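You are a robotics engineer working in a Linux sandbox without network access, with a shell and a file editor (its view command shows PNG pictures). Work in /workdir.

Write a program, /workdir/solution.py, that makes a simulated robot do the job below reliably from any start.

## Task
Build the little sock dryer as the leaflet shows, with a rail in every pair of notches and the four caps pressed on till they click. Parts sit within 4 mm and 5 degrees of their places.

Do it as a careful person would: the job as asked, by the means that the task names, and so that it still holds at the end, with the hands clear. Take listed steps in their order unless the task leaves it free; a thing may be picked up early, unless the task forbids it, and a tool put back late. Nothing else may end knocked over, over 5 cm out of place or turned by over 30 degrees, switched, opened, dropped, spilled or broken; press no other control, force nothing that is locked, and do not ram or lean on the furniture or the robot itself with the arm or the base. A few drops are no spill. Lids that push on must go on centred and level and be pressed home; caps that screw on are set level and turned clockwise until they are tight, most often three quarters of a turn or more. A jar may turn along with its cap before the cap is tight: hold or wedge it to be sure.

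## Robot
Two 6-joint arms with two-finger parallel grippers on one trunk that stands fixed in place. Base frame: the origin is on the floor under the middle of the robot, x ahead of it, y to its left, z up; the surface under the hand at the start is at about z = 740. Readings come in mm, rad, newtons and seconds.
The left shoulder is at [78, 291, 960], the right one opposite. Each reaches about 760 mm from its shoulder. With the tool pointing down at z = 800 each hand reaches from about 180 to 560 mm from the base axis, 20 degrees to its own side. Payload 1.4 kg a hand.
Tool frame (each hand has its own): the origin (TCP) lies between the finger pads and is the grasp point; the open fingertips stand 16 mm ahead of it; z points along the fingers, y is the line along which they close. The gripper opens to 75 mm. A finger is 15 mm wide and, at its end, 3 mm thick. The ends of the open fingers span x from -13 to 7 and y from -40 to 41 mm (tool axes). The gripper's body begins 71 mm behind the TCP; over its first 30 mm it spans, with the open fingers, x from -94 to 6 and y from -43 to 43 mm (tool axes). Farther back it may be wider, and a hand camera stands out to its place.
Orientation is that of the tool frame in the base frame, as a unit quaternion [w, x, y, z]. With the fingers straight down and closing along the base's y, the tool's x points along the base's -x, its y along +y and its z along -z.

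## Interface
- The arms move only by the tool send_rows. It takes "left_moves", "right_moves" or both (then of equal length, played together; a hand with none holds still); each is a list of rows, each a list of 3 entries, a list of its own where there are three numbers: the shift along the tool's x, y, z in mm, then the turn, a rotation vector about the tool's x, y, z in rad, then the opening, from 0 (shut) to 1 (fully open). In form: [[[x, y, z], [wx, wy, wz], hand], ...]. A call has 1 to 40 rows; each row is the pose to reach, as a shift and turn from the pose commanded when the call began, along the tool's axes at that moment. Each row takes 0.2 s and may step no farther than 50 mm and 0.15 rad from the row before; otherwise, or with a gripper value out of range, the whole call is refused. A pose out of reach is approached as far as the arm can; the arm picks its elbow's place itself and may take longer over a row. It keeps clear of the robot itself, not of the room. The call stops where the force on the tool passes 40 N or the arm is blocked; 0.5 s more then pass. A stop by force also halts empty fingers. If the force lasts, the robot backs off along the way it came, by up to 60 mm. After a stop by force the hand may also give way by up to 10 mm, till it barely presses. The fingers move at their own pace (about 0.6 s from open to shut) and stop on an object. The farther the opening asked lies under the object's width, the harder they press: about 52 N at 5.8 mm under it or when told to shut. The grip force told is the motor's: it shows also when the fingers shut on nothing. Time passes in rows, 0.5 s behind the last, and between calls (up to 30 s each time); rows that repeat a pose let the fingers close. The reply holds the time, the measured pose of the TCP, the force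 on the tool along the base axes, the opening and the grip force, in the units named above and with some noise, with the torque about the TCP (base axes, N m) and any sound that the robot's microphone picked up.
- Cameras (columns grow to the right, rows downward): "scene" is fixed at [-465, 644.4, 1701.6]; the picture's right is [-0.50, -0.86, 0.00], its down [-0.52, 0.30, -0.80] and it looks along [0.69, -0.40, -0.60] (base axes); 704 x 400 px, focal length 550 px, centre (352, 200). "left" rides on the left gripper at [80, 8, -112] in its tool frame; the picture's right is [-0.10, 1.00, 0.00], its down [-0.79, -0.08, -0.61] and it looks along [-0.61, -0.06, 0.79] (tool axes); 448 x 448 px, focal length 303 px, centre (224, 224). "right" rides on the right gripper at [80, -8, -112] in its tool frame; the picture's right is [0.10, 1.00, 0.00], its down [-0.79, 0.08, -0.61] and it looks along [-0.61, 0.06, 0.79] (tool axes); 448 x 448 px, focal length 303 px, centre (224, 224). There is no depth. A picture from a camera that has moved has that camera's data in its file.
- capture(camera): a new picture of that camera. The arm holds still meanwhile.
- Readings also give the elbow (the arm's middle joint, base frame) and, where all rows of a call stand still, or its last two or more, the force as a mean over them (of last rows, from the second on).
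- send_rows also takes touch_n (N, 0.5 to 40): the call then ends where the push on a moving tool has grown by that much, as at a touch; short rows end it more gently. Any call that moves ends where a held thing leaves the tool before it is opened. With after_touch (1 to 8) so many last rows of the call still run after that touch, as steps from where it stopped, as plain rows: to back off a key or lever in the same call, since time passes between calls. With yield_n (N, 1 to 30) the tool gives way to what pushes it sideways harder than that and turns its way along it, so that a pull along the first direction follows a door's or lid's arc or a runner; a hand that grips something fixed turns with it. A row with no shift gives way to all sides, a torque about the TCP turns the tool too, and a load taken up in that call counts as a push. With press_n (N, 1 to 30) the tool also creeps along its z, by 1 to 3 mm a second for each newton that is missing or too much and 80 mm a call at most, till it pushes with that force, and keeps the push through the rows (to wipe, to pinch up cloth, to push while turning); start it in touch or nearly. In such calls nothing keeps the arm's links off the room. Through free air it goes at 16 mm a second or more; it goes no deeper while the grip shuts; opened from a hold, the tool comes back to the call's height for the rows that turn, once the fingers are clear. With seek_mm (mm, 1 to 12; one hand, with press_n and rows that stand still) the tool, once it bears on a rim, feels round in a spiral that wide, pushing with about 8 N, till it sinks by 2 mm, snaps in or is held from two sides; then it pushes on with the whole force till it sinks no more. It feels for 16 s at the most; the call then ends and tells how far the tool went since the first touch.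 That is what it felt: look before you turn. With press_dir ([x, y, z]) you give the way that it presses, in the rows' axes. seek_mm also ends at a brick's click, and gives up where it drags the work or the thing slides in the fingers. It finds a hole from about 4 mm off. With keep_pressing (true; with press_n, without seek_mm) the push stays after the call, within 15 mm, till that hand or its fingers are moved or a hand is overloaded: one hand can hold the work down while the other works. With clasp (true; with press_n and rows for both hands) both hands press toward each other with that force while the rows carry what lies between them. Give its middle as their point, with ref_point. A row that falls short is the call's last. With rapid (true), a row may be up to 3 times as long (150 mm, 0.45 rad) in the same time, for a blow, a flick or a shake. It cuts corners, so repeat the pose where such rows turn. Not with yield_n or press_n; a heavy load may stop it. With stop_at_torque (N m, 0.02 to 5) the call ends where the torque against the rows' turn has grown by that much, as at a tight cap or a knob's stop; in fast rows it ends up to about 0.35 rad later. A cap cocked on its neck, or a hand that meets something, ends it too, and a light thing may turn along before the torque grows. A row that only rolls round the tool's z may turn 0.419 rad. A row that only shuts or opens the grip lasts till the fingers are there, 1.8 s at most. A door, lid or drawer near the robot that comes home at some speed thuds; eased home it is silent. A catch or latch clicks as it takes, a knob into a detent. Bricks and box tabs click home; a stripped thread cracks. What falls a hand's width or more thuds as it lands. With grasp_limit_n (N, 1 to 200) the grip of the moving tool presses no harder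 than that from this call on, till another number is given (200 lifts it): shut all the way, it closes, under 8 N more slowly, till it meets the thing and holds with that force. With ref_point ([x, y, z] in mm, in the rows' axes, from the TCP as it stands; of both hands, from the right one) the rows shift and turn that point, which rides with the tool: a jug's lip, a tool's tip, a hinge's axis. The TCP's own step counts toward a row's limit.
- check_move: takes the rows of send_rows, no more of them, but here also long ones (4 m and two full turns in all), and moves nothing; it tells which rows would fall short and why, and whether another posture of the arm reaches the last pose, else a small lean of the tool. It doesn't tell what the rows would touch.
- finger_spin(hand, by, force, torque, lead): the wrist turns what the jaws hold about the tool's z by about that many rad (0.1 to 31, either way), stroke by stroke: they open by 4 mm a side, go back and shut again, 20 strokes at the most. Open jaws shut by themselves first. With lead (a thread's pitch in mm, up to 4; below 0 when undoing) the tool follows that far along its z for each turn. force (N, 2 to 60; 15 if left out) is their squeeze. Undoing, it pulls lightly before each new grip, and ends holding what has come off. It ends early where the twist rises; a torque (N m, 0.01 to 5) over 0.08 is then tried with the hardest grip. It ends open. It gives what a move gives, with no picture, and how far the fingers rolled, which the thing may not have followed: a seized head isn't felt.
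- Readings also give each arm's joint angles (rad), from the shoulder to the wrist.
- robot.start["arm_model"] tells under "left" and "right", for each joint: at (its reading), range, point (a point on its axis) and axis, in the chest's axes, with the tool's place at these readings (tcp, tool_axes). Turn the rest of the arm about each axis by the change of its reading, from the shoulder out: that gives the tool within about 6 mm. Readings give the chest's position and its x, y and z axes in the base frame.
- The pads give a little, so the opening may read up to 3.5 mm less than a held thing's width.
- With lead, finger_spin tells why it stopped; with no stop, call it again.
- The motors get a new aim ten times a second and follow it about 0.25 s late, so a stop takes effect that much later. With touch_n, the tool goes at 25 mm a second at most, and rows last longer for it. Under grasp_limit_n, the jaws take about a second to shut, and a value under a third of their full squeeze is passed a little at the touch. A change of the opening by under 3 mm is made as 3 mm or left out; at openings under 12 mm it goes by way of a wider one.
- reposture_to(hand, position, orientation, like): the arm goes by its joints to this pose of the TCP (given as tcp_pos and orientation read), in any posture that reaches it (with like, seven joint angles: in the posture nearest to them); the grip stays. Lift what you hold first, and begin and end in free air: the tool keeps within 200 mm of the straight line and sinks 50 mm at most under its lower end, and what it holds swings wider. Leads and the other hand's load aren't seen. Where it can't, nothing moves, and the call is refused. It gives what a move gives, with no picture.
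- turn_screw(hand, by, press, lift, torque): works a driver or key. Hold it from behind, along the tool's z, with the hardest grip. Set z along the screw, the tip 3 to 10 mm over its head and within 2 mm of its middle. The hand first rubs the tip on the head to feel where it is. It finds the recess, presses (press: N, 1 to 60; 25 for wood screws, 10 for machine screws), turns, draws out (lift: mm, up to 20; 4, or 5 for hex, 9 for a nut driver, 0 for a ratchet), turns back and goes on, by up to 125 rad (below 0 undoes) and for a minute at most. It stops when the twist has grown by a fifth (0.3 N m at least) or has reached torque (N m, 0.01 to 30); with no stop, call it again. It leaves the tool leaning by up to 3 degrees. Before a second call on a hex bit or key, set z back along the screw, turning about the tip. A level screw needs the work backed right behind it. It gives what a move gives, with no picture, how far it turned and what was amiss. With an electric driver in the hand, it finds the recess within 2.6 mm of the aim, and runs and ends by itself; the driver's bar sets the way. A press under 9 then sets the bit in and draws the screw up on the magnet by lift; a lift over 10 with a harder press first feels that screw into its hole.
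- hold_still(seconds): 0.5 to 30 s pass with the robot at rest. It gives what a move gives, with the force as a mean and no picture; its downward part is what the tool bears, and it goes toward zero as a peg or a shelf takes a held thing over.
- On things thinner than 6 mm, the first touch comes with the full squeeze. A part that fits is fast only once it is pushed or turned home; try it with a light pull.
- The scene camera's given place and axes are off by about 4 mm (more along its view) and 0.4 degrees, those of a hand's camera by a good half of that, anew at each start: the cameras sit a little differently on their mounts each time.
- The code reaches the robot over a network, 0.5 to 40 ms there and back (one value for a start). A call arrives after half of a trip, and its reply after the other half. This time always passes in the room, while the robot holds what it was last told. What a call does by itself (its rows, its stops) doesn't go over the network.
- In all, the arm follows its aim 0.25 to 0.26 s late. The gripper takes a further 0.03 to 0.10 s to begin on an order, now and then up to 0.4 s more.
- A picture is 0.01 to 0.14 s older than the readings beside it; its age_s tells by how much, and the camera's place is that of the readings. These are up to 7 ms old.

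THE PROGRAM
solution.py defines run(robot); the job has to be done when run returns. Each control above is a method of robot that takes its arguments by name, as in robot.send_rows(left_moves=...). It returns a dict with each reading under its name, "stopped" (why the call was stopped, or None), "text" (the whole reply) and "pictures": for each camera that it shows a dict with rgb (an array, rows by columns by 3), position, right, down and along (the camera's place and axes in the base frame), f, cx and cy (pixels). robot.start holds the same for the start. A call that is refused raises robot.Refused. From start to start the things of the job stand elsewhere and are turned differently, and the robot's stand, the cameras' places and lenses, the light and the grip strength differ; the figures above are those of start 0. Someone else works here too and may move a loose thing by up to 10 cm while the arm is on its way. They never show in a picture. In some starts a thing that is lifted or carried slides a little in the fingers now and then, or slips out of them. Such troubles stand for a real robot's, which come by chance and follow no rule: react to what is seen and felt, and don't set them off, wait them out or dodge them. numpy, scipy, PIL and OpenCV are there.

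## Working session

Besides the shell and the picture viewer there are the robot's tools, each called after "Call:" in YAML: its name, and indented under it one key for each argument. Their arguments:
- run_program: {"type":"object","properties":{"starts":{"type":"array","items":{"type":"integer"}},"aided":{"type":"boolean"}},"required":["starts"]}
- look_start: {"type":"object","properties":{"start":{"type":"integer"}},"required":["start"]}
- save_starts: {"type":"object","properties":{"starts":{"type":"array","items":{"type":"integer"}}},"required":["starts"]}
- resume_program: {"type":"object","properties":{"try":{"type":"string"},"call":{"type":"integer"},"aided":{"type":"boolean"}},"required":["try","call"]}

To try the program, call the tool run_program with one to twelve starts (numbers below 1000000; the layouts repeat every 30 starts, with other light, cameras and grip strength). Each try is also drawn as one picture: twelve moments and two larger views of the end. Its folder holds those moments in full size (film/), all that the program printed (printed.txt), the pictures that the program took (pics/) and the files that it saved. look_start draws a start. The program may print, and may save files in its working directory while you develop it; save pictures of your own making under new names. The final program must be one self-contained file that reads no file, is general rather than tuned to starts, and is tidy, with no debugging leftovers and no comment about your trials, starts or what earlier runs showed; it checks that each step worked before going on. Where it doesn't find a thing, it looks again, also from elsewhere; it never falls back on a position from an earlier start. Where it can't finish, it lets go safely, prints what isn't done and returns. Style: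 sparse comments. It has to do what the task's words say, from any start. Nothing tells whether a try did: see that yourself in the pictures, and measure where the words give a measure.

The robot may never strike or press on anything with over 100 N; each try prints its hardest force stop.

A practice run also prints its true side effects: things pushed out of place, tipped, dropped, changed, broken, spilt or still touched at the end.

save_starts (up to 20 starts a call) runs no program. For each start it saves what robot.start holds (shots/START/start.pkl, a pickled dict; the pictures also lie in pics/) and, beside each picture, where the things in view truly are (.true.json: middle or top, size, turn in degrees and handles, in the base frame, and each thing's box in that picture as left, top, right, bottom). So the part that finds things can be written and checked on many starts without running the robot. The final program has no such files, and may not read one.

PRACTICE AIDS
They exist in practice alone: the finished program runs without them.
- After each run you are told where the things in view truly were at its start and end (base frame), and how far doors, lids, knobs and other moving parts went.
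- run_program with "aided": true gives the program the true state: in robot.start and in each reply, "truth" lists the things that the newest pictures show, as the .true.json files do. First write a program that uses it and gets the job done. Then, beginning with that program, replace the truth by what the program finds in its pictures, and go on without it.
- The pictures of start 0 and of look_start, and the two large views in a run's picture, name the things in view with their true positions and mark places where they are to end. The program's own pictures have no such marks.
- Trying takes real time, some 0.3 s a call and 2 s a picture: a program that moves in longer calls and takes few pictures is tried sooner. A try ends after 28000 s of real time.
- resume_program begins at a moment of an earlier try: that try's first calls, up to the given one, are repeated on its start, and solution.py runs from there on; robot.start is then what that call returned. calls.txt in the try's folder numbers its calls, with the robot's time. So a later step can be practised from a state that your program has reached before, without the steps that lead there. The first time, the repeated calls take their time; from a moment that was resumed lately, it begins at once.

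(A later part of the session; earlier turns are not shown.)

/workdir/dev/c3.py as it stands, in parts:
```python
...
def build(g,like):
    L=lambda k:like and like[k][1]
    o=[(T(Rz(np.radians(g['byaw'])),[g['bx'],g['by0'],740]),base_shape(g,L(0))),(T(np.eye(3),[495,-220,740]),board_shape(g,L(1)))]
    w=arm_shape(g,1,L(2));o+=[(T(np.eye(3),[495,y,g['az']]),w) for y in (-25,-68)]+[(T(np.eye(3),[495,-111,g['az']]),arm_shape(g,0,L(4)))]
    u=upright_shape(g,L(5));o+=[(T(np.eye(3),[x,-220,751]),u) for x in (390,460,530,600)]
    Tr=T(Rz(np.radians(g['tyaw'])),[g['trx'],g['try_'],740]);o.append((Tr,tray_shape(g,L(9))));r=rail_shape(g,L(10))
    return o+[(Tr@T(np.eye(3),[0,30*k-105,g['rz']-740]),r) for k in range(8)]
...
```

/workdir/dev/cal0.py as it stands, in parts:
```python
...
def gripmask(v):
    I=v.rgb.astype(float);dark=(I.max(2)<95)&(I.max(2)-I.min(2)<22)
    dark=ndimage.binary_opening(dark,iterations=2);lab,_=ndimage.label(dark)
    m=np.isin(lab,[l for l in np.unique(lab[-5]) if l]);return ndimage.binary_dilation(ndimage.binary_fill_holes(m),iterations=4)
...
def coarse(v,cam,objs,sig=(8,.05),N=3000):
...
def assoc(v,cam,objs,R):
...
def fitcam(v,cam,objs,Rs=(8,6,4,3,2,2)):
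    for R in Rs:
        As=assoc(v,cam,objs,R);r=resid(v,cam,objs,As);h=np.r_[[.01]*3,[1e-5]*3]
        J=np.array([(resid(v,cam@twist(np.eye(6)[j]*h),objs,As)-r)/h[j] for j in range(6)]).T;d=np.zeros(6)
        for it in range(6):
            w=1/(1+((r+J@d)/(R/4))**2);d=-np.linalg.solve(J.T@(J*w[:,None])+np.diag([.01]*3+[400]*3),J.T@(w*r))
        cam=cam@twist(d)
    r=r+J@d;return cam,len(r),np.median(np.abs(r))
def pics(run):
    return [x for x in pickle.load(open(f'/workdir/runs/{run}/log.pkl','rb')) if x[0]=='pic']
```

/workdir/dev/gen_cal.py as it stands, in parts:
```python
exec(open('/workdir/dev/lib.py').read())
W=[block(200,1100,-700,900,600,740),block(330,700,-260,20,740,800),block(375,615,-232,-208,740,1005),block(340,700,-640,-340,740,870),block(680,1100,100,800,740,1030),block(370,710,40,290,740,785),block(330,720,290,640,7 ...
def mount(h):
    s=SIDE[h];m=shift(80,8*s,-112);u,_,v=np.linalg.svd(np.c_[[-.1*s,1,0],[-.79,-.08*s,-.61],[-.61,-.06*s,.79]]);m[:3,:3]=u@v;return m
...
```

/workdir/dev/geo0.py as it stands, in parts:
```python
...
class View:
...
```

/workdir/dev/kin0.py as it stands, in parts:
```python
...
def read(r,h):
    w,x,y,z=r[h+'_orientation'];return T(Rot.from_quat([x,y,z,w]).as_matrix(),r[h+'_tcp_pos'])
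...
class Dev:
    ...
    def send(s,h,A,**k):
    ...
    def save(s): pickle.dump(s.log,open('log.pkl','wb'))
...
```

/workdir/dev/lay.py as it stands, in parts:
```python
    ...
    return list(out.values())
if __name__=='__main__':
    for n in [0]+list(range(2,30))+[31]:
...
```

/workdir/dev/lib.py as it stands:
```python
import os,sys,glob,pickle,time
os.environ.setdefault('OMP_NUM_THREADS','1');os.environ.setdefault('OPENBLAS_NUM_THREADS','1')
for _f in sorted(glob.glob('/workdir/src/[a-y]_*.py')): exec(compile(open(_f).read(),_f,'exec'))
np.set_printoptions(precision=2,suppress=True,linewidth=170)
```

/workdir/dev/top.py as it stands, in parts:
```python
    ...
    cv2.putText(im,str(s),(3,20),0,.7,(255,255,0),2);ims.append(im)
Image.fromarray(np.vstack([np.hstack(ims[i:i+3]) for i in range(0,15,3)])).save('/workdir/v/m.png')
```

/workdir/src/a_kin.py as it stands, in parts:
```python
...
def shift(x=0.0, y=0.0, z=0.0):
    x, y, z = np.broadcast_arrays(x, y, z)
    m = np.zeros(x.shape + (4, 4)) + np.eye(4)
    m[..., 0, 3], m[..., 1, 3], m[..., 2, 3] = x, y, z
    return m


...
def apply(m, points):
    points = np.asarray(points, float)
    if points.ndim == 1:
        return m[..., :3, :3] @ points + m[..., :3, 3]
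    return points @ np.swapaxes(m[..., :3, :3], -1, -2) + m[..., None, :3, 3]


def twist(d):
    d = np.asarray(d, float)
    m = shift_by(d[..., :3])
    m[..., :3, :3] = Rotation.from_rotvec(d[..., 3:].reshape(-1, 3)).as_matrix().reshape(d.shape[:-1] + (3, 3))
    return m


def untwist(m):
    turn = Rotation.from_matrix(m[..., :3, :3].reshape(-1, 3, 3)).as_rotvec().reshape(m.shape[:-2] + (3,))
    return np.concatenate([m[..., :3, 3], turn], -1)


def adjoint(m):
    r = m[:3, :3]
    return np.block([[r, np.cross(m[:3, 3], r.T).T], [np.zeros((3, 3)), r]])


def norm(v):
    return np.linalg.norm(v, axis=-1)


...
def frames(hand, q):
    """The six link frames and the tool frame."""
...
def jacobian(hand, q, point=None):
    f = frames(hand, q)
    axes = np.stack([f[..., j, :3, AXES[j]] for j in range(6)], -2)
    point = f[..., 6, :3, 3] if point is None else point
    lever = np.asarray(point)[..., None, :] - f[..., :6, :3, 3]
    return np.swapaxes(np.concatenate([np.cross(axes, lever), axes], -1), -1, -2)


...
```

```bash
cd /workdir; cat > solution.py <<'E'
exec(open('/workdir/dev/kin0.py').read())
def run(robot):
    d=Dev(robot)
    for h,path,pic in pickle.load(open('/workdir/dev/calplan.pkl','rb')):
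        A=[];c=d.cmd[h]
        for b in path[1:]:
            n=int(max(np.abs(b-c)@[550,550,480,330,280,170]/45,np.abs(b-c).sum()/.14))+1
            A+=[c+(b-c)*(i+1)/n for i in range(n)];c=b
        r=d.send(h,A+[c]*3)
        if r['stopped']: break
        if pic: d.pic(h,str(pic))
    d.save()
E
```

```text
(no output)
```

Call:
run_program:
  starts: [0,30,60]

```text
start 0: the program ran to its end; ended at 497 s after 228 calls; force stops 0; side effects: none; picture: runs/008_start0/film.png
truly, at the start (base frame, mm): dryer base middle [541.0, 163.0, 760.0], turned 9.0 degrees; drying rail middle [494.0, 565.0, 771.0], turned 16.0 degrees; drying rail middle [502.0, 536.0, 771.0], turned 16.0 degrees; drying rail middle [510.0, 508.0, 771.0], turned 16.0 degrees; drying rail middle [518.0, 479.0, 771.0], turned 16.0 degrees; drying rail middle [526.0, 450.0, 771.0], turned 16.0 degrees; drying rail middle [534.0, 421.0, 771.0], turned 16.0 degrees; drying rail middle [542.0, 392.0, 771.0], turned 16.0 degrees; drying rail middle [550.0, 363.0, 771.0], turned 16.0 degrees; dryer upright middle [390.0, -220.0, 876.0], turned -90.0 degrees; dryer upright middle [460.0, -220.0, 876.0], turned -90.0 degrees; dryer upright middle [530.0, -220.0, 876.0], turned -90.0 degrees; dryer upright middle [600.0, -220.0, 876.0], turned -90.0 degrees; wide dryer arm middle [495.0, -25.0, 764.0], turned 0.0 degrees; wide dryer arm middle [495.0, -68.0, 764.0], turned 0.0 degrees; narrow dryer arm middle [495.0, -111.0, 764.0], turned 0.0 degrees
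truly, at the end (base frame, mm): dryer base middle [541.0, 163.0, 760.0], turned 9.0 degrees; drying rail middle [494.0, 565.0, 771.0], turned 16.0 degrees; drying rail middle [502.0, 536.0, 771.0], turned 16.0 degrees; drying rail middle [510.0, 508.0, 771.0], turned 16.0 degrees; drying rail middle [518.0, 479.0, 771.0], turned 16.0 degrees; drying rail middle [526.0, 450.0, 771.0], turned 16.0 degrees; drying rail middle [534.0, 421.0, 771.0], turned 16.0 degrees; drying rail middle [542.0, 392.0, 771.0], turned 16.0 degrees; drying rail middle [550.0, 363.0, 771.0], turned 16.0 degrees; dryer upright middle [390.0, -220.0, 876.0], turned -90.0 degrees; dryer upright middle [460.0, -220.0, 876.0], turned -90.0 degrees; dryer upright middle [530.0, -220.0, 876.0], turned -90.0 degrees; dryer upright middle [600.0, -220.0, 876.0], turned -90.0 degrees; wide dryer arm middle [495.0, -25.0, 764.0], turned 0.0 degrees; wide dryer arm middle [495.0, -68.0, 764.0], turned 0.0 degrees; narrow dryer arm middle [495.0, -111.0, 764.0], turned 0.0 degrees

start 30: the program ran to its end; ended at 503 s after 228 calls; force stops 0; side effects: none; picture: runs/008_start30/film.png
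truly, at the start (base frame, mm): dryer base middle [541.0, 163.0, 760.0], turned 9.0 degrees; drying rail middle [494.0, 565.0, 771.0], turned 16.0 degrees; drying rail middle [502.0, 536.0, 771.0], turned 16.0 degrees; drying rail middle [510.0, 508.0, 771.0], turned 16.0 degrees; drying rail middle [518.0, 479.0, 771.0], turned 16.0 degrees; drying rail middle [526.0, 450.0, 771.0], turned 16.0 degrees; drying rail middle [534.0, 421.0, 771.0], turned 16.0 degrees; drying rail middle [542.0, 392.0, 771.0], turned 16.0 degrees; drying rail middle [550.0, 363.0, 771.0], turned 16.0 degrees; dryer upright middle [390.0, -220.0, 876.0], turned -90.0 degrees; dryer upright middle [460.0, -220.0, 876.0], turned -90.0 degrees; dryer upright middle [530.0, -220.0, 876.0], turned -90.0 degrees; dryer upright middle [600.0, -220.0, 876.0], turned -90.0 degrees; wide dryer arm middle [495.0, -25.0, 764.0], turned 0.0 degrees; wide dryer arm middle [495.0, -68.0, 764.0], turned 0.0 degrees; narrow dryer arm middle [495.0, -111.0, 764.0], turned 0.0 degrees
truly, at the end (base frame, mm): dryer base middle [541.0, 163.0, 760.0], turned 9.0 degrees; drying rail middle [494.0, 565.0, 771.0], turned 16.0 degrees; drying rail middle [502.0, 536.0, 771.0], turned 16.0 degrees; drying rail middle [510.0, 508.0, 771.0], turned 16.0 degrees; drying rail middle [518.0, 479.0, 771.0], turned 16.0 degrees; drying rail middle [526.0, 450.0, 771.0], turned 16.0 degrees; drying rail middle [534.0, 421.0, 771.0], turned 16.0 degrees; drying rail middle [542.0, 392.0, 771.0], turned 16.0 degrees; drying rail middle [550.0, 363.0, 771.0], turned 16.0 degrees; dryer upright middle [390.0, -220.0, 876.0], turned -90.0 degrees; dryer upright middle [460.0, -220.0, 876.0], turned -90.0 degrees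; dryer upright middle [530.0, -220.0, 876.0], turned -90.0 degrees; dryer upright middle [600.0, -220.0, 876.0], turned -90.0 degrees; wide dryer arm middle [495.0, -25.0, 764.0], turned 0.0 degrees; wide dryer arm middle [495.0, -68.0, 764.0], turned 0.0 degrees; narrow dryer arm middle [495.0, -111.0, 764.0], turned 0.0 degrees

start 60: the program ran to its end; ended at 503 s after 228 calls; force stops 0; side effects: none; picture: runs/008_start60/film.png
truly, at the start (base frame, mm): dryer base middle [541.0, 163.0, 760.0], turned 9.0 degrees; drying rail middle [493.0, 566.0, 771.0], turned 16.0 degrees; drying rail middle [501.0, 537.0, 771.0], turned 16.0 degrees; drying rail middle [510.0, 508.0, 771.0], turned 16.0 degrees; drying rail middle [518.0, 479.0, 771.0], turned 16.0 degrees; drying rail middle [526.0, 450.0, 771.0], turned 16.0 degrees; drying rail middle [534.0, 421.0, 771.0], turned 16.0 degrees; drying rail middle [542.0, 392.0, 771.0], turned 16.0 degrees; drying rail middle [550.0, 363.0, 771.0], turned 16.0 degrees; dryer upright middle [390.0, -220.0, 876.0], turned -90.0 degrees; dryer upright middle [460.0, -220.0, 876.0], turned -90.0 degrees; dryer upright middle [530.0, -220.0, 876.0], turned -90.0 degrees; dryer upright middle [600.0, -220.0, 876.0], turned -90.0 degrees; wide dryer arm middle [495.0, -25.0, 764.0], turned 0.0 degrees; wide dryer arm middle [495.0, -68.0, 764.0], turned 0.0 degrees; narrow dryer arm middle [495.0, -111.0, 764.0], turned 0.0 degrees
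truly, at the end (base frame, mm): dryer base middle [541.0, 163.0, 760.0], turned 9.0 degrees; drying rail middle [493.0, 566.0, 771.0], turned 16.0 degrees; drying rail middle [501.0, 537.0, 771.0], turned 16.0 degrees; drying rail middle [510.0, 508.0, 771.0], turned 16.0 degrees; drying rail middle [518.0, 479.0, 771.0], turned 16.0 degrees; drying rail middle [526.0, 450.0, 771.0], turned 16.0 degrees; drying rail middle [534.0, 421.0, 771.0], turned 16.0 degrees; drying rail middle [542.0, 392.0, 771.0], turned 16.0 degrees; drying rail middle [550.0, 363.0, 771.0], turned 16.0 degrees; dryer upright middle [390.0, -220.0, 876.0], turned -90.0 degrees; dryer upright middle [600.0, -220.0, 876.0], turned -90.0 degrees; wide dryer arm middle [495.0, -25.0, 764.0], turned 0.0 degrees; wide dryer arm middle [495.0, -68.0, 764.0], turned 0.0 degrees; narrow dryer arm middle [495.0, -111.0, 764.0], turned 0.0 degrees; narrow dryer arm middle [642.0, -86.0, 764.0], turned -86.0 degrees; dryer arm board middle [495.0, -125.0, 763.0], turned -90.0 degrees
```

```bash
cd /workdir; cat > dev/c5.py <<'E'
import os;os.environ['OMP_NUM_THREADS']='1';os.environ['OPENBLAS_NUM_THREADS']='1'
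exec(open('/workdir/dev/c3.py').read().split("if __name__")[0])
g=pickle.load(open('/workdir/dev/c4_2.2.pkl','rb'))[1];objs=build(g,None)
objs2=objs[:5]
S=sys.argv[1];P=pics('008_start'+S);out=[];prev={}
for i,x in enumerate(P):
    h=x[1];v=View(x[5]['pictures'][h]);v.mask=gripmask(v)
    E=prev.get(h);best=None
    for tr in range(3):
        try:
            c=v.M@E if E is not None and tr<2 else v.M
            c=coarse(v,c,objs2,(4,.02) if E is not None and tr==0 else (8,.05),1500);c,n,e=fitcam(v,c,objs2,(6,4,2,2))
        except Exception as ex: continue
        if best is None or e<best[2]: best=(c,n,e)
        if e<.3: break
    if best is None: continue
    c,n,e=best
    if e<.3 and n>200: prev[h]=inv(v.M)@c
    As=assoc(v,c,objs2,2);As=[(k,objs2[k][1].P[j],nn,q) for k,j,nn,q,s in As]
    out.append(dict(h=h,tag=x[2],a=x[3][h],cmd=x[4][h],read=v.M,cam=c,n=n,e=e,As=As,f=v.f,c=v.c,r=x[6]))
pickle.dump((out,[o[0] for o in objs2]),open(f'/workdir/dev/c5_{S}.pkl','wb'));print(S,len(out),np.round([o['e'] for o in out],2))
E
(python3 dev/c5.py 0 & python3 dev/c5.py 30; wait; python3 dev/c5.py 60) 2>&1 | grep -v Warn | tail -20
```

```text
    ~~~~^^^^^^^^^^^^^^^^^^^^^^^^^^^^^^^^^^^^^^^^^^^^^^^^^^^^^^^^^^^
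  File "/workdir/dev/c5.py", line 2, in <module>
    exec(open('/workdir/dev/c3.py').read().split("if __name__")[0])
    ~~~~^^^^^^^^^^^^^^^^^^^^^^^^^^^^^^^^^^^^^^^^^^^^^^^^^^^^^^^^^^^
  File "<string>", line 1
    exec(open('/workdir/dev/c2.py').read().split("
  File "<string>", line 1
                                                 ^
    exec(open('/workdir/dev/c2.py').read().split("
SyntaxError: unterminated string literal (detected at line 1)
                                                 ^
SyntaxError: unterminated string literal (detected at line 1)
Traceback (most recent call last):
  File "/workdir/dev/c5.py", line 2, in <module>
    exec(open('/workdir/dev/c3.py').read().split("if __name__")[0])
    ~~~~^^^^^^^^^^^^^^^^^^^^^^^^^^^^^^^^^^^^^^^^^^^^^^^^^^^^^^^^^^^
  File "<string>", line 1
    exec(open('/workdir/dev/c2.py').read().split("
                                                 ^
SyntaxError: unterminated string literal (detected at line 1)
```

```bash
cd /workdir; sed -i 's/c3.py.).read().split("if __name__")/c3.py'"'"').read().split("\\nif __name__")/' dev/c5.py; (python3 dev/c5.py 0 & python3 dev/c5.py 30; wait; python3 dev/c5.py 60) 2>&1 | grep -v Warn | tail -20
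```

```text
0 102 [0.19 0.19 0.16 0.19 0.16 0.14 0.13 0.14 0.15 0.15 0.17 0.21 0.17 0.16 0.15 0.2  0.23 0.25 0.25 0.25 0.47 0.16 0.2  0.22 0.43 0.27 0.41 0.24 0.23 0.22 0.18
 0.17 0.19 0.26 0.24 0.27 0.16 0.21 0.24 0.2  0.22 0.16 0.44 0.23 0.29 0.35 0.28 0.19 0.19 0.2  0.2  0.21 0.19 0.18 0.17 0.17 0.21 0.19 0.23 0.22 0.18 0.22
 0.21 0.21 0.18 0.2  0.24 0.24 0.22 0.28 0.18 0.18 0.19 0.24 0.19 0.18 0.17 0.15 0.16 0.15 0.17 0.2  0.23 0.21 0.17 0.24 0.21 0.22 0.21 0.22 0.2  0.34 0.2
 0.19 0.18 0.19 0.17 0.19 0.19 0.25 0.32 0.26]
30 102 [0.21 0.19 0.2  0.22 0.15 0.13 0.14 0.15 0.17 0.16 0.17 0.19 0.21 0.17 0.18 0.19 0.25 0.26 0.25 0.28 0.62 0.17 0.19 0.23 0.43 0.29 0.42 0.23 0.25 0.24 0.21
 0.19 0.18 0.28 0.27 0.23 0.17 0.2  0.25 0.22 0.25 0.16 0.55 0.28 0.44 0.38 0.41 0.18 0.21 0.19 0.2  0.19 0.17 0.2  0.16 0.17 0.18 0.17 0.23 0.22 0.18 0.21
 0.19 0.21 0.18 0.21 0.25 0.27 0.23 0.27 0.2  0.19 0.21 0.24 0.21 0.17 0.2  0.15 0.15 0.15 0.17 0.2  0.24 0.2  0.17 0.23 0.21 0.23 0.24 0.22 0.23 0.4  0.2
 0.2  0.17 0.2  0.19 0.2  0.17 0.28 0.31 0.28]
60 102 [0.2  0.18 0.17 0.21 0.17 0.14 0.14 0.13 0.16 0.15 0.17 0.21 0.22 0.16 0.17 0.2  0.25 0.3  0.24 0.3  0.38 0.19 0.21 0.23 0.45 0.28 0.44 0.26 0.26 0.25 0.22
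 0.2  0.18 0.26 0.28 0.29 0.18 0.22 0.25 0.2  0.27 0.15 0.53 0.28 0.33 0.3  0.27 0.18 0.21 0.21 0.19 0.18 0.18 0.2  0.17 0.18 0.19 0.16 0.22 0.21 0.17 0.22
 0.21 0.21 0.18 0.22 0.26 0.25 0.23 0.29 0.21 0.18 0.19 0.23 0.2  0.18 0.19 0.15 0.14 0.15 0.16 0.2  0.27 0.18 0.18 0.22 0.22 0.22 0.22 0.22 0.21 0.39 0.2
 0.21 0.19 0.2  0.18 0.21 0.18 0.28 0.3  0.27]
```

```bash
cd /workdir; cat > dev/c6.py <<'E'
exec(open('/workdir/dev/lib.py').read())
MASS=[(1,(0,0,132),1.4),(2,(125,0,50),1.0),(3,(35,0,-50),.46),(4,(0,0,-25),.4),(6,(-40,0,-85),.7)]
def grav(h,q):
    f=frames(h,q);t=0
    for k,c,m in MASS:
        J=jacobian(h,q,apply(f[k],np.array(c,float)))[2].copy();J[min(k,5)+1:]=0;t=t-J*m*9.81e-3
    return t
def info(o,objs):
    # pose information of one picture wrt [cam twist(6), objs(6 each), f]
    def res(x):
        ci=inv(o['cam']@twist(x[:6]));r=[]
        for k,P,n,q in o['As']:
            C=apply(ci@objs[k]@twist(x[6+6*k:12+6*k]),P);r.append(((C[:,:2]/C[:,2:]*o['f']*(1+x[-1])+o['c']-q)*n).sum(1))
        return np.concatenate(r)
    n=7+6*len(objs);r=res(np.zeros(n));J=np.array([(res(np.eye(n)[j]*1e-5)-r)/1e-5 for j in range(n)]).T
    w=1/(1+(r/.4)**2)/1.0**2;return J.T@(J*w[:,None]),J.T@(w*r)
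def solve(S,feat,sd,noise):
    O,objs,I=DATA[S];m=len(sd);no=6*len(objs)+2;n=2*(6+m)+no+6*len(O);x=np.zeros(n)
    P=np.r_[np.tile(np.r_[[2.4]*3,[.004]*3,sd],2),np.r_[.5,.5,.1,1e-4,1e-4,.005,np.tile([1,1,1,.002,.002,.005],len(objs)-1)],.01,.01,np.tile(noise,len(O))]**-2.
    for it in range(3):
        H=np.diag(P);g=P*x;cost=P@x**2
        for i,(o,(A,b)) in enumerate(zip(O,I)):
            h=o['h'];k=HANDS.index(h)*(6+m);F=feat(o);oi=2*(6+m)+no+6*i;mount=inv(fk(h,o['a']))@o['read']
            q=o['a']+F@x[k+6:k+6+m]+x[oi:oi+6];cam=fk(h,q)@mount@twist(x[k:k+6]);e=untwist(inv(o['cam'])@cam)
            J=jacobian(h,q,cam[:3,3]);J=np.vstack([cam[:3,:3].T@J[:3],cam[:3,:3].T@J[3:]])
            D=np.zeros((len(b),n));D[:6,k:k+6]=np.eye(6);D[:6,k+6:k+6+m]=J@F;D[:6,oi:oi+6]=J;D[6:-1,2*(6+m):2*(6+m)+no-2]=np.eye(no-2);D[-1,2*(6+m)+no-2+HANDS.index(h)]=1
            y=np.r_[e,(D@x)[6:]];H+=D.T@A@D;g+=D.T@(A@y+b);cost+=y@A@y+2*b@y
        x-=np.linalg.solve(H,g)
    ev=cost+np.linalg.slogdet(H)[1]-np.log(P).sum()
    return x,ev,m,no
DATA={}
for S in ('0','30','60'):
    O,objs=pickle.load(open(f'/workdir/dev/c5_{S}.pkl','rb'));O=[o for o in O if o['e']<.3 and o['n']>150]
    for o in O: o['g']=grav(o['h'],o['a'])
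    DATA[S]=O,objs,[info(o,objs) for o in O]
if __name__=='__main__':
    import matplotlib;matplotlib.use('Agg');import matplotlib.pyplot as plt
    fig,ax=plt.subplots(6,6,figsize=(20,14))
    for si,S in enumerate(DATA):
        x,ev,m,no=solve(S,lambda o:np.eye(6),[.03]*6,[.01]*6);O=DATA[S][0];r=x[2*(6+m)+no:].reshape(-1,6)
        print(S,ev,'f',x[2*(6+m)+no-2:][:2]*100,r.std(0)*1e3)
        for k in (0,1):
            y=x[k*(6+m):][:6+m];print('  mount',y[:3],y[3:6]*1e3,'off',y[6:]*1e3)
            ii=[i for i,o in enumerate(O) if o['h']==HANDS[k]]
            for j in range(6):
                ax[si*2+k,j].scatter([O[i]['g'][j] if j else O[i]['a'][j] for i in ii],(r[ii,j]+y[6+j])*1e3,c=[np.sign(O[i]['cmd'][j]-O[i]['a'][j]) for i in ii],cmap='bwr',s=14)
    plt.tight_layout();plt.savefig('/workdir/v/m.png',dpi=80)
E
python3 dev/c6.py
```

```text
Traceback (most recent call last):
  File "/workdir/dev/c6.py", line 37, in <module>
    import matplotlib;matplotlib.use('Agg');import matplotlib.pyplot as plt
    ^^^^^^^^^^^^^^^^^
ModuleNotFoundError: No module named 'matplotlib'
```

```bash
cd /workdir; cat > dev/plot.py <<'E'
import numpy as np,cv2
def panel(series,w=300,h=190,title='',line=False):
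    im=np.full((h,w,3),255,np.uint8);X=np.concatenate([np.ravel(s[0]) for s in series]);Y=np.concatenate([np.ravel(s[1]) for s in series])
    x0,x1,y0,y1=X.min(),X.max()+1e-9,Y.min(),Y.max()+1e-9
    f=lambda x,y:(int(8+(x-x0)/(x1-x0)*(w-16)),int(h-14-(y-y0)/(y1-y0)*(h-30)))
    if y0<0<y1: cv2.line(im,f(x0,0),f(x1,0),(200,200,200))
    if x0<0<x1: cv2.line(im,f(0,y0),f(0,y1),(200,200,200))
    for (xs,ys),c in zip(series,[(0,0,220),(220,0,0),(0,150,0),(0,140,220),(160,0,160),(120,120,0),(0,0,0)]):
        p=[f(x,y) for x,y in zip(xs,ys)]
        for q in p: cv2.circle(im,q,2,c,-1)
        if line and p: cv2.polylines(im,[np.array(p)],False,c)
    cv2.putText(im,'%s y %.3g..%.3g'%(title,y0,y1),(2,11),0,.4,(0,0,0));cv2.putText(im,'x %.3g..%.3g'%(x0,x1),(2,h-3),0,.4,(0,0,0));cv2.rectangle(im,(0,0),(w-1,h-1),(150,150,150));return im
def save(rows,f='/workdir/v/m.png'): cv2.imwrite(f,np.vstack([np.hstack(r) for r in rows]))
E
python3 - <<'E'
s=open('/workdir/dev/c6.py').read().split("if __name__")[0]+'''if __name__=='__main__':
    from plot import panel,save
    rows=[]
    for si,S in enumerate(DATA):
        x,ev,m,no=solve(S,lambda o:np.eye(6),[.03]*6,[.01]*6);O=DATA[S][0];r=x[2*(6+m)+no:].reshape(-1,6)
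        print(S,ev,'f',x[2*(6+m)+no-2:][:2]*100,r.std(0)*1e3)
        for k in (0,1):
            y=x[k*(6+m):][:6+m];print('  mount',y[:3],y[3:6]*1e3,'off',y[6:]*1e3);rows.append([])
            for j in range(6):
                se=[]
                for sg in (1,-1):
                    ii=[i for i,o in enumerate(O) if o['h']==HANDS[k] and np.sign(o['cmd'][j]-o['a'][j])==sg]
                    se.append(([O[i]['g'][j] if j else O[i]['a'][j] for i in ii],(r[ii,j]+y[6+j])*1e3))
                rows[-1].append(panel(se,260,170))
    save(rows)
'''
open('/workdir/dev/c6.py','w').write(s)
E
python3 dev/c6.py
```

```text
0 3977.6488243511085 f [-0.02 -0.01] [3.53 3.31 6.62 6.31 3.88 4.25]
  mount [-1.04 -1.53  3.47] [-1.75  3.47  2.38] off [ 2.94  5.05  3.01 13.97 13.9  37.01]
  mount [0.72 0.51 2.63] [ 1.37 -1.36  0.35] off [  0.25  -2.03  21.38  -0.21 -20.24 -76.27]
30 3947.525271244762 f [-0.   -0.03] [3.64 3.16 6.63 6.35 3.7  4.17]
  mount [ 0.24 -4.51  3.8 ] [-4.77  4.07  2.23] off [ 2.56  6.25  2.56 13.97 14.59 36.11]
  mount [-1.96 -1.62 -0.19] [0.1  0.48 3.09] off [  0.09  -1.56  20.49   0.82 -19.6  -79.34]
60 4039.5504417606526 f [-0.01 -0.03] [3.73 3.17 6.44 6.01 3.64 4.37]
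  mount [ 1.08 -2.88  1.11] [1.13 2.33 0.48] off [ 1.41  5.39  2.58 14.28 14.15 37.31]
  mount [ 1.13 -2.    0.6 ] [ 1.   -0.38  1.01] off [  0.29   0.07  18.85   0.69 -20.73 -76.31]
```

View /workdir/v/m.png

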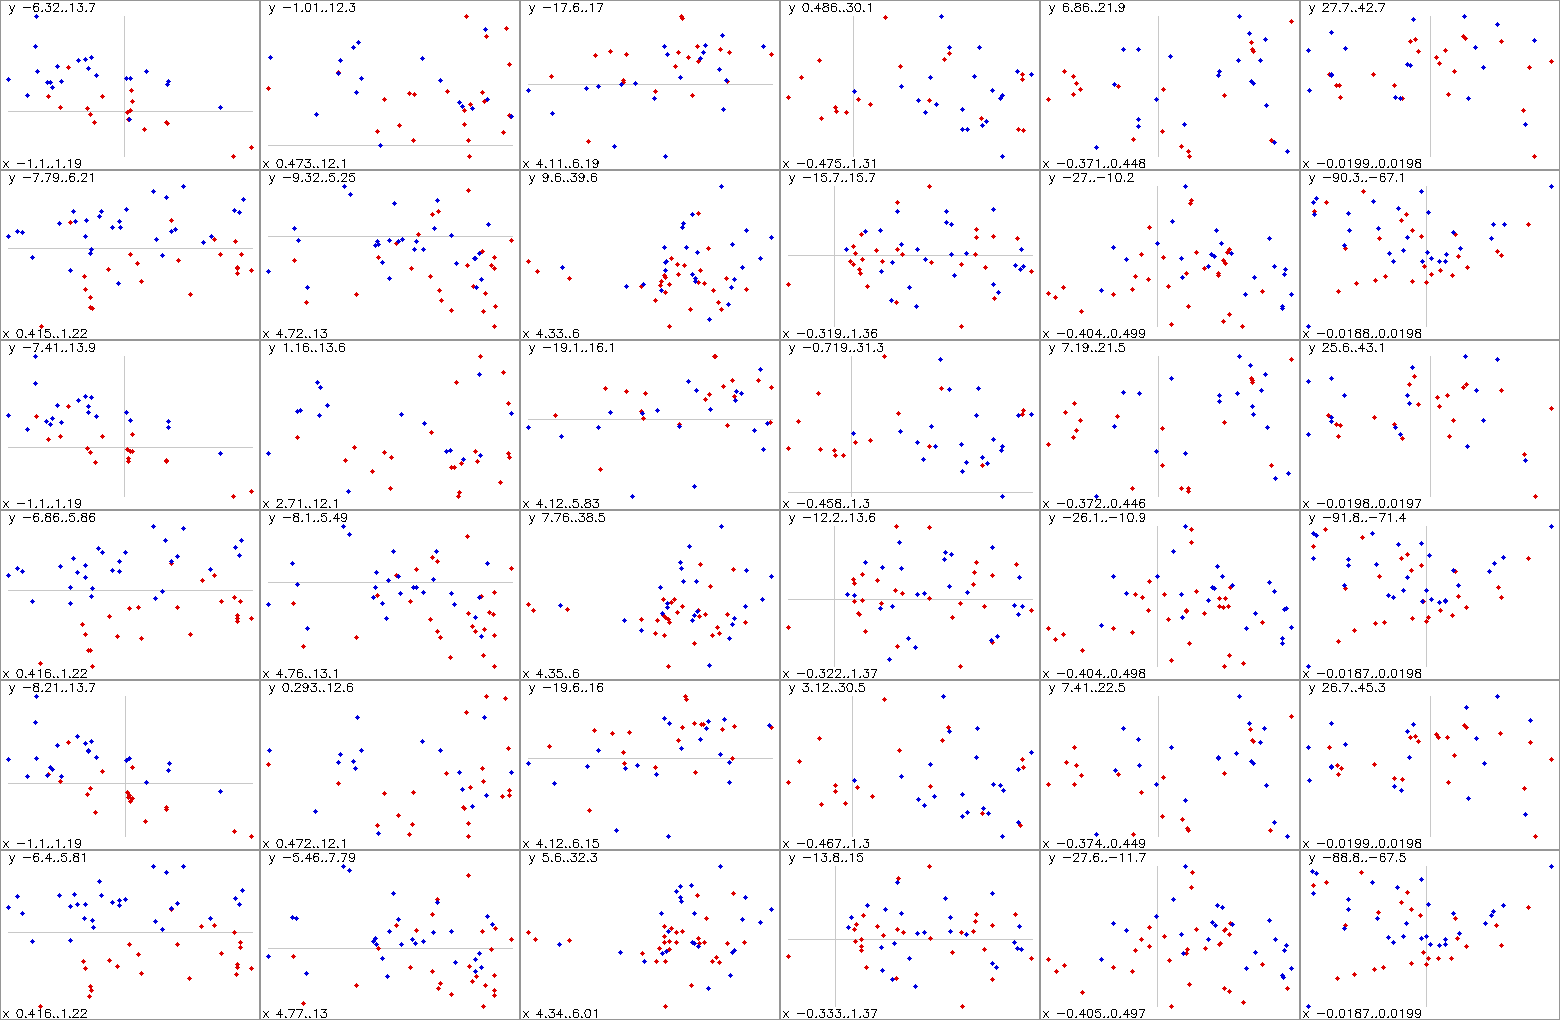

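```bash
cd /workdir; cat > dev/c7.py <<'E'
exec(open('/workdir/dev/c6.py').read().split("if __name__")[0])
def solve2(S,feats,noise):
    # every link gets a 6-dof twist that is linear in features
    O,objs,I=DATA[S];sd=np.concatenate([f[1] for f in feats]);m=len(sd);no=6*len(objs)+2;n=2*(6+m)+no+6*len(O);x=np.zeros(n)
    P=np.r_[np.tile(np.r_[[2.4]*3,[.004]*3,sd],2),np.r_[.5,.5,.1,1e-4,1e-4,.005,np.tile([1,1,1,.002,.002,.005],len(objs)-1)],.001,.001,np.tile(noise,len(O))]**-2.
    Fs=[np.hstack([f[0](o) for f in feats]) for o in O]
    for it in range(3):
        H=np.diag(P);g=P*x;cost=P@x**2
        for i,(o,(A,b)) in enumerate(zip(O,I)):
            h=o['h'];k=HANDS.index(h)*(6+m);F=Fs[i];oi=2*(6+m)+no+6*i;mount=inv(fk(h,o['a']))@o['read']
            d=(F@x[k+6:k+6+m]+E@x[oi:oi+6]).reshape(6,6);f=shift(*ROOT[h]);fr=[]
            for j in range(6): f=f@LINKS[j]@rot(AXES[j],o['a'][j])@twist(d[j]);fr.append(f)
            cam=f@FLANGE@mount@twist(x[k:k+6]);e=untwist(inv(o['cam'])@cam);J=np.hstack([adjoint(inv(cam)@f) for f in fr])
            idx=np.r_[k:k+6+m,oi:oi+6,2*(6+m):2*(6+m)+no-2,2*(6+m)+no-2+HANDS.index(h)]
            D=np.zeros((len(b),len(idx)));D[:6,:6]=np.eye(6);D[:6,6:6+m]=J@F;D[:6,6+m:12+m]=J@E;D[6:,12+m:]=np.eye(no-1)
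            y=np.r_[e,(D@x[idx])[6:]];H[np.ix_(idx,idx)]+=D.T@A@D;g[idx]+=D.T@(A@y+b);cost+=y@A@y+2*b@y
        x-=np.linalg.solve(H,g)
    ev=cost+np.linalg.slogdet(H)[1]-np.log(P).sum()
    return x,ev,m,no
E=np.zeros((36,6))
for j in range(6): E[6*j+3+AXES[j],j]=1
jf=lambda f,s:(lambda o:E*f(o),np.ones(6)*s)
FE=dict(off=jf(lambda o:1,.03),back=jf(lambda o:np.sign(o['cmd']-o['a']),.003),grav=jf(lambda o:o['g'],[1e-3,1e-3,2e-3,.005,.005,.005]),gs=jf(lambda o:np.tanh(o['g']/.05),.003),
 lin=jf(lambda o:o['a'],.01),geo=(lambda o:np.eye(36),np.tile([1,1,1,.003,.003,.003],6)))
for k in (1,2,3,4,5,6,8,9,10,12): FE['s%d'%k]=jf(lambda o,k=k:np.sin(k*o['a']),.005);FE['c%d'%k]=jf(lambda o,k=k:np.cos(k*o['a']),.005)
def test(names,S='0',noise=.003,show=False):
    x,ev,m,no=solve2(S,[FE[k] for k in names.split()],[noise]*6);r=x[2*(6+m)+no:].reshape(-1,6);print(names,'%.0f'%ev,r.std(0)*1e3)
    if show:
        for k in (0,1):
            y=x[k*(6+m):][:6+m];print('  mount',y[:3],y[3:6]*1e3);i=6
            for nm in names.split(): l=len(FE[nm][1]);print('    ',nm,y[i:i+l]*1e3 if l==6 else (y[i:i+l].reshape(6,6)*[1,1,1,1e3,1e3,1e3]));i+=l
    return x,m,no
if __name__=='__main__':
    for e in ['','back','back grav','back gs','back lin','back geo']+['back s%d c%d'%(k,k) for k in (1,2,3,4,5,6,8,9,10,12)]: test('off '+e)
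E
python3 dev/c7.py
```

```text
off  3527 [2.84 2.77 3.16 3.28 2.98 3.49]
off back 3472 [1.89 2.64 2.94 3.24 2.8  3.37]
off back grav 3460 [1.9  2.71 2.63 3.   2.76 3.37]
off back gs 3466 [1.88 2.6  2.84 3.03 2.81 3.32]
off back lin 3496 [1.7  2.86 2.62 3.24 2.79 3.29]
off back geo 3097 [1.65 1.53 2.44 1.69 2.03 1.74]
off back s1 c1 3475 [1.66 2.87 2.56 3.07 2.7  3.27]
off back s2 c2 3478 [1.62 2.9  2.52 2.97 2.65 3.23]
off back s3 c3 3494 [1.65 2.8  2.73 2.98 2.63 3.26]
off back s4 c4 3502 [1.7  2.67 2.91 2.95 2.62 3.33]
off back s5 c5 3486 [1.72 2.61 2.91 2.92 2.59 3.28]
off back s6 c6 3491 [1.73 2.52 2.9  3.03 2.59 3.32]
off back s8 c8 3509 [1.87 2.51 2.91 3.12 2.64 3.16]
off back s9 c9 3503 [1.93 2.54 2.9  3.15 2.6  2.98]
off back s10 c10 3523 [1.89 2.58 2.88 3.22 2.62 3.15]
off back s12 c12 3540 [1.88 2.58 2.87 3.29 2.65 3.3 ]
```

```bash
cd /workdir; cat > dev/c8.py <<'E'
exec(open('/workdir/dev/c7.py').read().split("\nif __name__")[0])
for e in ['','grav','gs','lin']+['s%d c%d'%(k,k) for k in (1,2,3,4,6,9,12)]: test('off back geo '+e,noise=.002)
test('off back geo grav',noise=.002,show=True)
E
python3 dev/c8.py
```

```text
off back geo  2995 [1.45 1.41 1.87 1.47 1.71 1.49]
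off back geo grav 2950 [1.45 1.25 1.65 0.98 1.74 1.41]
off back geo gs 2979 [1.45 1.38 1.81 1.24 1.72 1.4 ]
off back geo lin 3000 [1.4  1.24 1.77 1.18 1.73 1.46]
off back geo s1 c1 2982 [1.38 1.2  1.73 1.09 1.68 1.42]
off back geo s2 c2 3002 [1.37 1.18 1.73 1.13 1.67 1.43]
off back geo s3 c3 3036 [1.4  1.23 1.78 1.26 1.66 1.48]
off back geo s4 c4 3062 [1.42 1.33 1.82 1.33 1.65 1.48]
off back geo s6 c6 3062 [1.42 1.33 1.79 1.29 1.64 1.46]
off back geo s9 c9 3071 [1.43 1.35 1.85 1.36 1.64 1.46]
off back geo s12 c12 3050 [1.43 1.29 1.78 1.42 1.59 1.44]
off back geo grav 2950 [1.45 1.25 1.65 0.98 1.74 1.41]
  mount [-0.96 -1.04  1.94] [-1.42  1.84  1.06]
     off [-4.4  -9.82 -2.33 14.29 14.06 43.23]
     back [-2.69 -1.17  0.16 -0.96 -1.21 -0.33]
     geo [[ 0.03  0.1  -2.17  1.72  0.29 -0.04]
 [-0.03  0.1  -0.41 -2.53 -0.1   4.81]
 [ 1.16  0.1   0.36 -0.64 -0.02  0.16]
 [ 0.08  0.1   1.09  0.21  0.14 -4.5 ]
 [ 0.08 -0.29 -0.39  0.14 -0.16  0.43]
 [ 0.04 -0.17 -0.39  0.99 -1.35  0.43]]
     grav [ 0.    0.66  2.06  6.07 -0.6   1.32]
  mount [0.91 2.03 0.75] [ 0.53 -0.96  0.88]
     off [  7.52  -2.35  10.46   6.37  -9.58 -81.89]
     back [-2.23 -0.76 -0.6  -0.62 -1.1  -0.89]
     geo [[-1.1  -0.55 -1.97 -7.3   0.33  0.08]
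 [-0.05 -0.55 -0.27  1.11 -0.02 -4.15]
 [ 0.15 -0.55  0.02 -1.48  0.1  -3.38]
 [-0.82 -0.55 -0.05 -0.46  0.06  2.15]
 [-0.82  1.18  0.12 -0.1  -0.18 -0.82]
 [ 0.34  0.18  0.12 -0.08  0.28 -0.82]]
     grav [ 0.    0.7  -0.87  5.83 -0.52  0.06]
```

```bash
cd /workdir; cat > dev/c8.py <<'E'
exec(open('/workdir/dev/c7.py').read().split("\nif __name__")[0])
R={}
for S in ('0','30'):
    x,m,no=test('off back geo grav',S,noise=.002);R[S]=x[2*(6+m)+no:].reshape(-1,6)*1e3
O=DATA['0'][0];r=R['0'];print(O[0]['read'])
for h in HANDS:
    ii=[i for i,o in enumerate(O) if o['h']==h];a=np.array([O[i]['a'] for i in ii])
    for j in range(6):
        ks=np.arange(1,100,.25);p=[]
        for k in ks:
            X=np.c_[np.sin(k*a[:,j]),np.cos(k*a[:,j])];c=np.linalg.lstsq(X,r[ii,j],rcond=None)[0];p.append(1-((r[ii,j]-X@c)**2).sum()/(r[ii,j]**2).sum())
        print(h,j,ks[np.argmax(p)],round(max(p),2),end=' | ')
    print()
for i,o in enumerate(O):
    if o['tag']=='2' or (i+1<len(O) and O[i+1]['tag']=='2'): print(o['h'][0],np.round((o['cmd']-o['a'])*1e3),r[i])
# same poses in the other start
O2=DATA['30'][0];pa=[(i,int(np.argmin([norm(o['cmd']-p['cmd']) for p in O2]))) for i,o in enumerate(O) if o['tag']=='1'];pa=[(i,j) for i,j in pa if norm(O[i]['cmd']-O2[j]['cmd'])<1e-3]
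print(np.std([r[i]-R['30'][j] for i,j in pa],0))
E
python3 dev/c8.py
```

```text
off back geo grav 2950 [1.45 1.25 1.65 0.98 1.74 1.41]
off back geo grav 2905 [1.15 1.16 1.63 0.96 1.68 1.41]
[[ -0.21   0.6    0.77 235.5 ]
 [  0.97   0.07   0.22  92.3 ]
 [  0.08   0.79  -0.6  988.1 ]
 [  0.     0.     0.     1.  ]]
left 0 88.25 0.19 | left 1 22.5 0.16 | left 2 85.25 0.25 | left 3 78.75 0.21 | left 4 24.25 0.17 | left 5 68.5 0.23 | 
right 0 67.25 0.21 | right 1 30.25 0.17 | right 2 11.75 0.29 | right 3 24.0 0.16 | right 4 39.25 0.22 | right 5 10.5 0.24 | 
l [ -7.  20. -10.   9.  14.  -5.] [ 1.73 -0.48  0.03  0.29  2.25 -0.78]
l [-8. 20.  2. -7. 15. -6.] [ 1.72 -0.64 -0.53 -0.24  2.23 -0.88]
l [  3.  -9.  -8.   5. -10.   9.] [ 1.34 -1.99  1.07  1.    1.21 -1.52]
l [  7.  18. -19.  19. -16.   9.] [-0.74 -1.23 -0.53  0.27 -0.27  2.99]
l [ -6.  18. -13.  10. -11.  -5.] [ 0.08 -1.8  -0.29  0.58 -0.74  3.67]
l [ -1. -10.   9. -13.  17.  12.] [-5.8  -0.95 -2.24 -1.12 -0.4   2.73]
l [  2. -10.  11. -18.  15.   9.] [-0.24  0.25 -0.44 -1.31 -1.91  1.12]
l [  7. -15. -18.   9. -13.   6.] [-0.36  0.04  0.38  0.36 -1.49  1.34]
l [ -3.   8.  13. -15.   8. -10.] [ 0.36  1.   -1.35 -0.78 -1.45  2.33]
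l [ 11.  -7.  19.  12. -13. -16.] [-0.78 -0.49 -1.5  -0.63 -0.5   0.87]
l [ -6.   2. -16.   9. -11.   2.] [ 0.37 -0.54  0.64  0.2  -0.04  0.29]
r [ -5. -26.  12.   7.  11.  -9.] [ 0.51  0.91 -0.34  0.18  0.4   1.17]
r [ -4. -26. -17.  10. -15. -12.] [ 0.9   1.39 -0.21 -1.81  0.98  0.67]
r [ -0.   6.  20. -17.  12.  17.] [-4.87  0.42  0.69  0.33 -0.49  0.36]
r [  5.  25. -20. -22.  15.  -7.] [-0.01  1.7   1.34  0.17  0.29  0.73]
r [ -3. -15.  -8.   7. -14.  -9.] [ 1.37  1.67  1.57 -0.87  0.15  0.99]
r [ 4.  5. 17. -9.  9.  9.] [-0.13  2.24  2.11 -0.34  0.17  0.8 ]
r [ -4. -26.   7.  11.  10.  -5.] [-2.16 -0.53 -1.41 -0.85  2.51  1.74]
r [-6. -1. 27.  1. 11. 15.] [-0.84 -2.89 -1.08  0.7   2.16  1.12]
r [  1. -14. -14. -11. -12.  -9.] [-1.58 -1.86 -1.96  0.14  2.36  2.05]
r [ -4. -23.  16. -17.  10.   7.] [-0.9  -1.13 -1.38 -0.66  2.31 -0.79]
r [ -1. -20.  -9. -16.   9. -13.] [-1.04 -0.16 -2.39 -1.01  2.68 -0.65]
r [  1.   9.   8.  14. -12.   9.] [-2.14 -1.49 -0.55 -0.87  1.56  0.29]
r [  1.  16.  -6. -12. -20.  -2.] [ 0.41  1.16  2.96  0.52 -1.78  0.09]
r [ -5.   5.  10.   9. -15.  11.] [ 1.35  2.01  3.98  1.74 -1.96 -0.67]
[1.13 0.49 0.52 0.46 0.42 0.51]
```

```bash
cd /workdir; cat > dev/k1.py <<'E'
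exec(open('/workdir/dev/lib.py').read())
for S in (0,60):
  L=[x for x in pickle.load(open(f'/workdir/runs/008_start{S}/log.pkl','rb')) if x[0]=='send']
  for h in HANDS:
    X=[];Y=[]
    for _,hh,A,a,r in L:
        if hh!=h or h+'_mean force' not in r: continue
        J=jacobian(h,a);X.append(A[-1]-a);Y.append(J[:3].T@r[h+'_mean force']/1e3+J[3:].T@r[h+'_ft_torque'])
    X=np.array(X);Y=np.array(Y);k=(X*Y).sum(0)/(X*X).sum(0);print(h,len(X),k,(Y-X*k).std(0),'lag',np.percentile(np.abs(X),[10,50,90],axis=0).T.ravel()*1e3)
print(L[5][4]['text'])
E
python3 dev/k1.py; cat runs/006_start0/solution.py | head -60
```

```text
left 56 [-21.64   8.75 -66.52  17.94  -0.99   0.45] [0.38 0.34 0.4  0.71 0.15 0.13] lag [ 2.07  6.01  8.96  7.51 17.75 24.73  7.97 14.89 20.8   8.53 13.15 20.91  8.59 13.72 17.4   3.59  7.88 13.03]
right 56 [-60.47   8.4  -60.44  13.92  -1.59  -2.83] [0.47 0.54 0.6  0.92 0.18 0.15] lag [ 0.77  4.14  6.77  8.82 21.14 28.22  7.86 16.16 27.1   5.65 14.1  20.71  9.61 13.96 20.5   6.72  9.82 13.81]
left 56 [-24.2   11.82 -69.18  16.96  -0.95  -1.14] [0.38 0.35 0.44 0.75 0.14 0.13] lag [ 3.53  5.76  8.2   9.27 17.7  25.2   9.65 14.27 20.32  8.57 13.42 17.61  7.94 13.91 17.81  5.06  8.07 11.31]
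right 56 [-51.63   8.3  -73.96   7.24  -1.14  -2.61] [0.47 0.53 0.5  0.95 0.18 0.15] lag [ 2.23  4.6   7.18  8.94 20.42 27.77  9.2  15.09 20.96  5.96 13.71 19.37 10.79 15.27 20.38  6.53 10.22 13.45]
clock: 28.2
left_tcp_pos: [341.2, 412.0, 879.9]
left_orientation: [-0.122, 0.716, -0.686, -0.037]
left_contact_force: [3.6, 1.9, -0.3]
left_mean force: [3.04, 1.83, 0.48]
left_ft_torque: [-0.02, 0.02, -0.07]
left_finger_gap: 75.0
left_grip_force: 0.1
left_joint angles: [-0.424, 0.07, 0.0, 2.15, 0.719, 1.73, 1.175]
left_elbow: [94.9, 316.1, 1223.2]
right_tcp_pos: [202.8, -481.8, 1109.1]
right_orientation: [0.258, 0.41, 0.865, -0.132]
right_contact_force: [0.6, -0.7, 1.7]
right_mean force: [0.95, -0.5, 1.58]
right_ft_torque: [0.03, 0.08, -0.02]
right_finger_gap: 75.0
right_grip_force: 0.0
right_joint angles: [-0.894, -0.396, 0.0, 1.667, 1.283, 1.583, -0.01]
right_elbow: [9.1, -236.2, 1204.0]
left joints allow a turn about the tool's z of: [3.491, -0.873]
chest position: [0.0, 0.0, 960.1]
chest axes: [[1.0, 0.0, 0.0], [0.0, 1.0, 0.0], [0.0, 0.0, 1.0]]
import sys,os
exec(open('/workdir/dev/kin0.py').read())
def run(robot):
    log=[];t0=time.time();print('begin',t0)
    cmd={}
    def rows(h,A):
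        out=[]
        for a in A:
            D=np.linalg.inv(fk(h,cmd[h]))@fk(h,a)
            out.append([D[:3,3].tolist(),Rot.from_matrix(D[:3,:3]).as_rotvec().tolist(),1])
        cmd[h]=np.array(A[-1]);return out
    for h,y in (('left',380),('right',-420)):
        M=T(tool(0,15),[330,y,1020]) if h=='right' else T(tool(0,15),[450,y,930])
        cmd[h]=ik(h,M)
        r=robot.reposture_to(hand=h,position=M[:3,3].tolist(),orientation=quat(M[:3,:3]))
    h='left'
    def go(a,n=1,tag=''):
        a0=cmd[h].copy()
        r=robot.send_rows(**{h+'_moves':rows(h,[a0+(a-a0)*(i+1)/n for i in range(n)])})
        m=ang(h,r[h+'_joint angles']);log.append((tag,a.copy(),m,r))
        print(tag,r['clock'],'cmd',a,'err',m-a,r[h+'_contact_force'],r[h+'_ft_torque'],r['stopped'])
    d=[.005,.01,.012,.02,.02,.035]
    for j in range(6):
        e=np.eye(6)[j]*d[j]*(-1 if j in(1,2,3) else 1)
        go(cmd[h]+e*10,5,'j%d ramp'%j)
        for k in range(4): go(cmd[h]+e*.25,1,'j%d +'%j)
        for k in range(8): go(cmd[h]-e,1,'j%d -'%j)
        for k in range(4): go(cmd[h]-e*.1,1,'j%d --'%j)
        r=robot.hold_still(seconds=3);print('still',ang(h,r[h+'_joint angles'])-cmd[h])
    print('end',time.time())
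    pickle.dump(log,open('log.pkl','wb'))
```

```bash
cd /workdir; python3 - <<'E'
import pickle,numpy as np,cv2
ims=[]
for n in [0]+list(range(2,30))+[31]:
    s=pickle.load(open(f'shots/{n}/start.pkl','rb'));im=s['pictures']['left']['rgb'][:300].copy();im=cv2.resize(im,None,fx=.7,fy=.7,interpolation=cv2.INTER_AREA);cv2.putText(im,str(n),(3,14),0,.5,(255,0,0));ims.append(im)
cv2.imwrite('v/m.png',np.vstack([np.hstack(ims[i:i+6]) for i in range(0,30,6)])[...,::-1])
E
```

```text
(no output)
```

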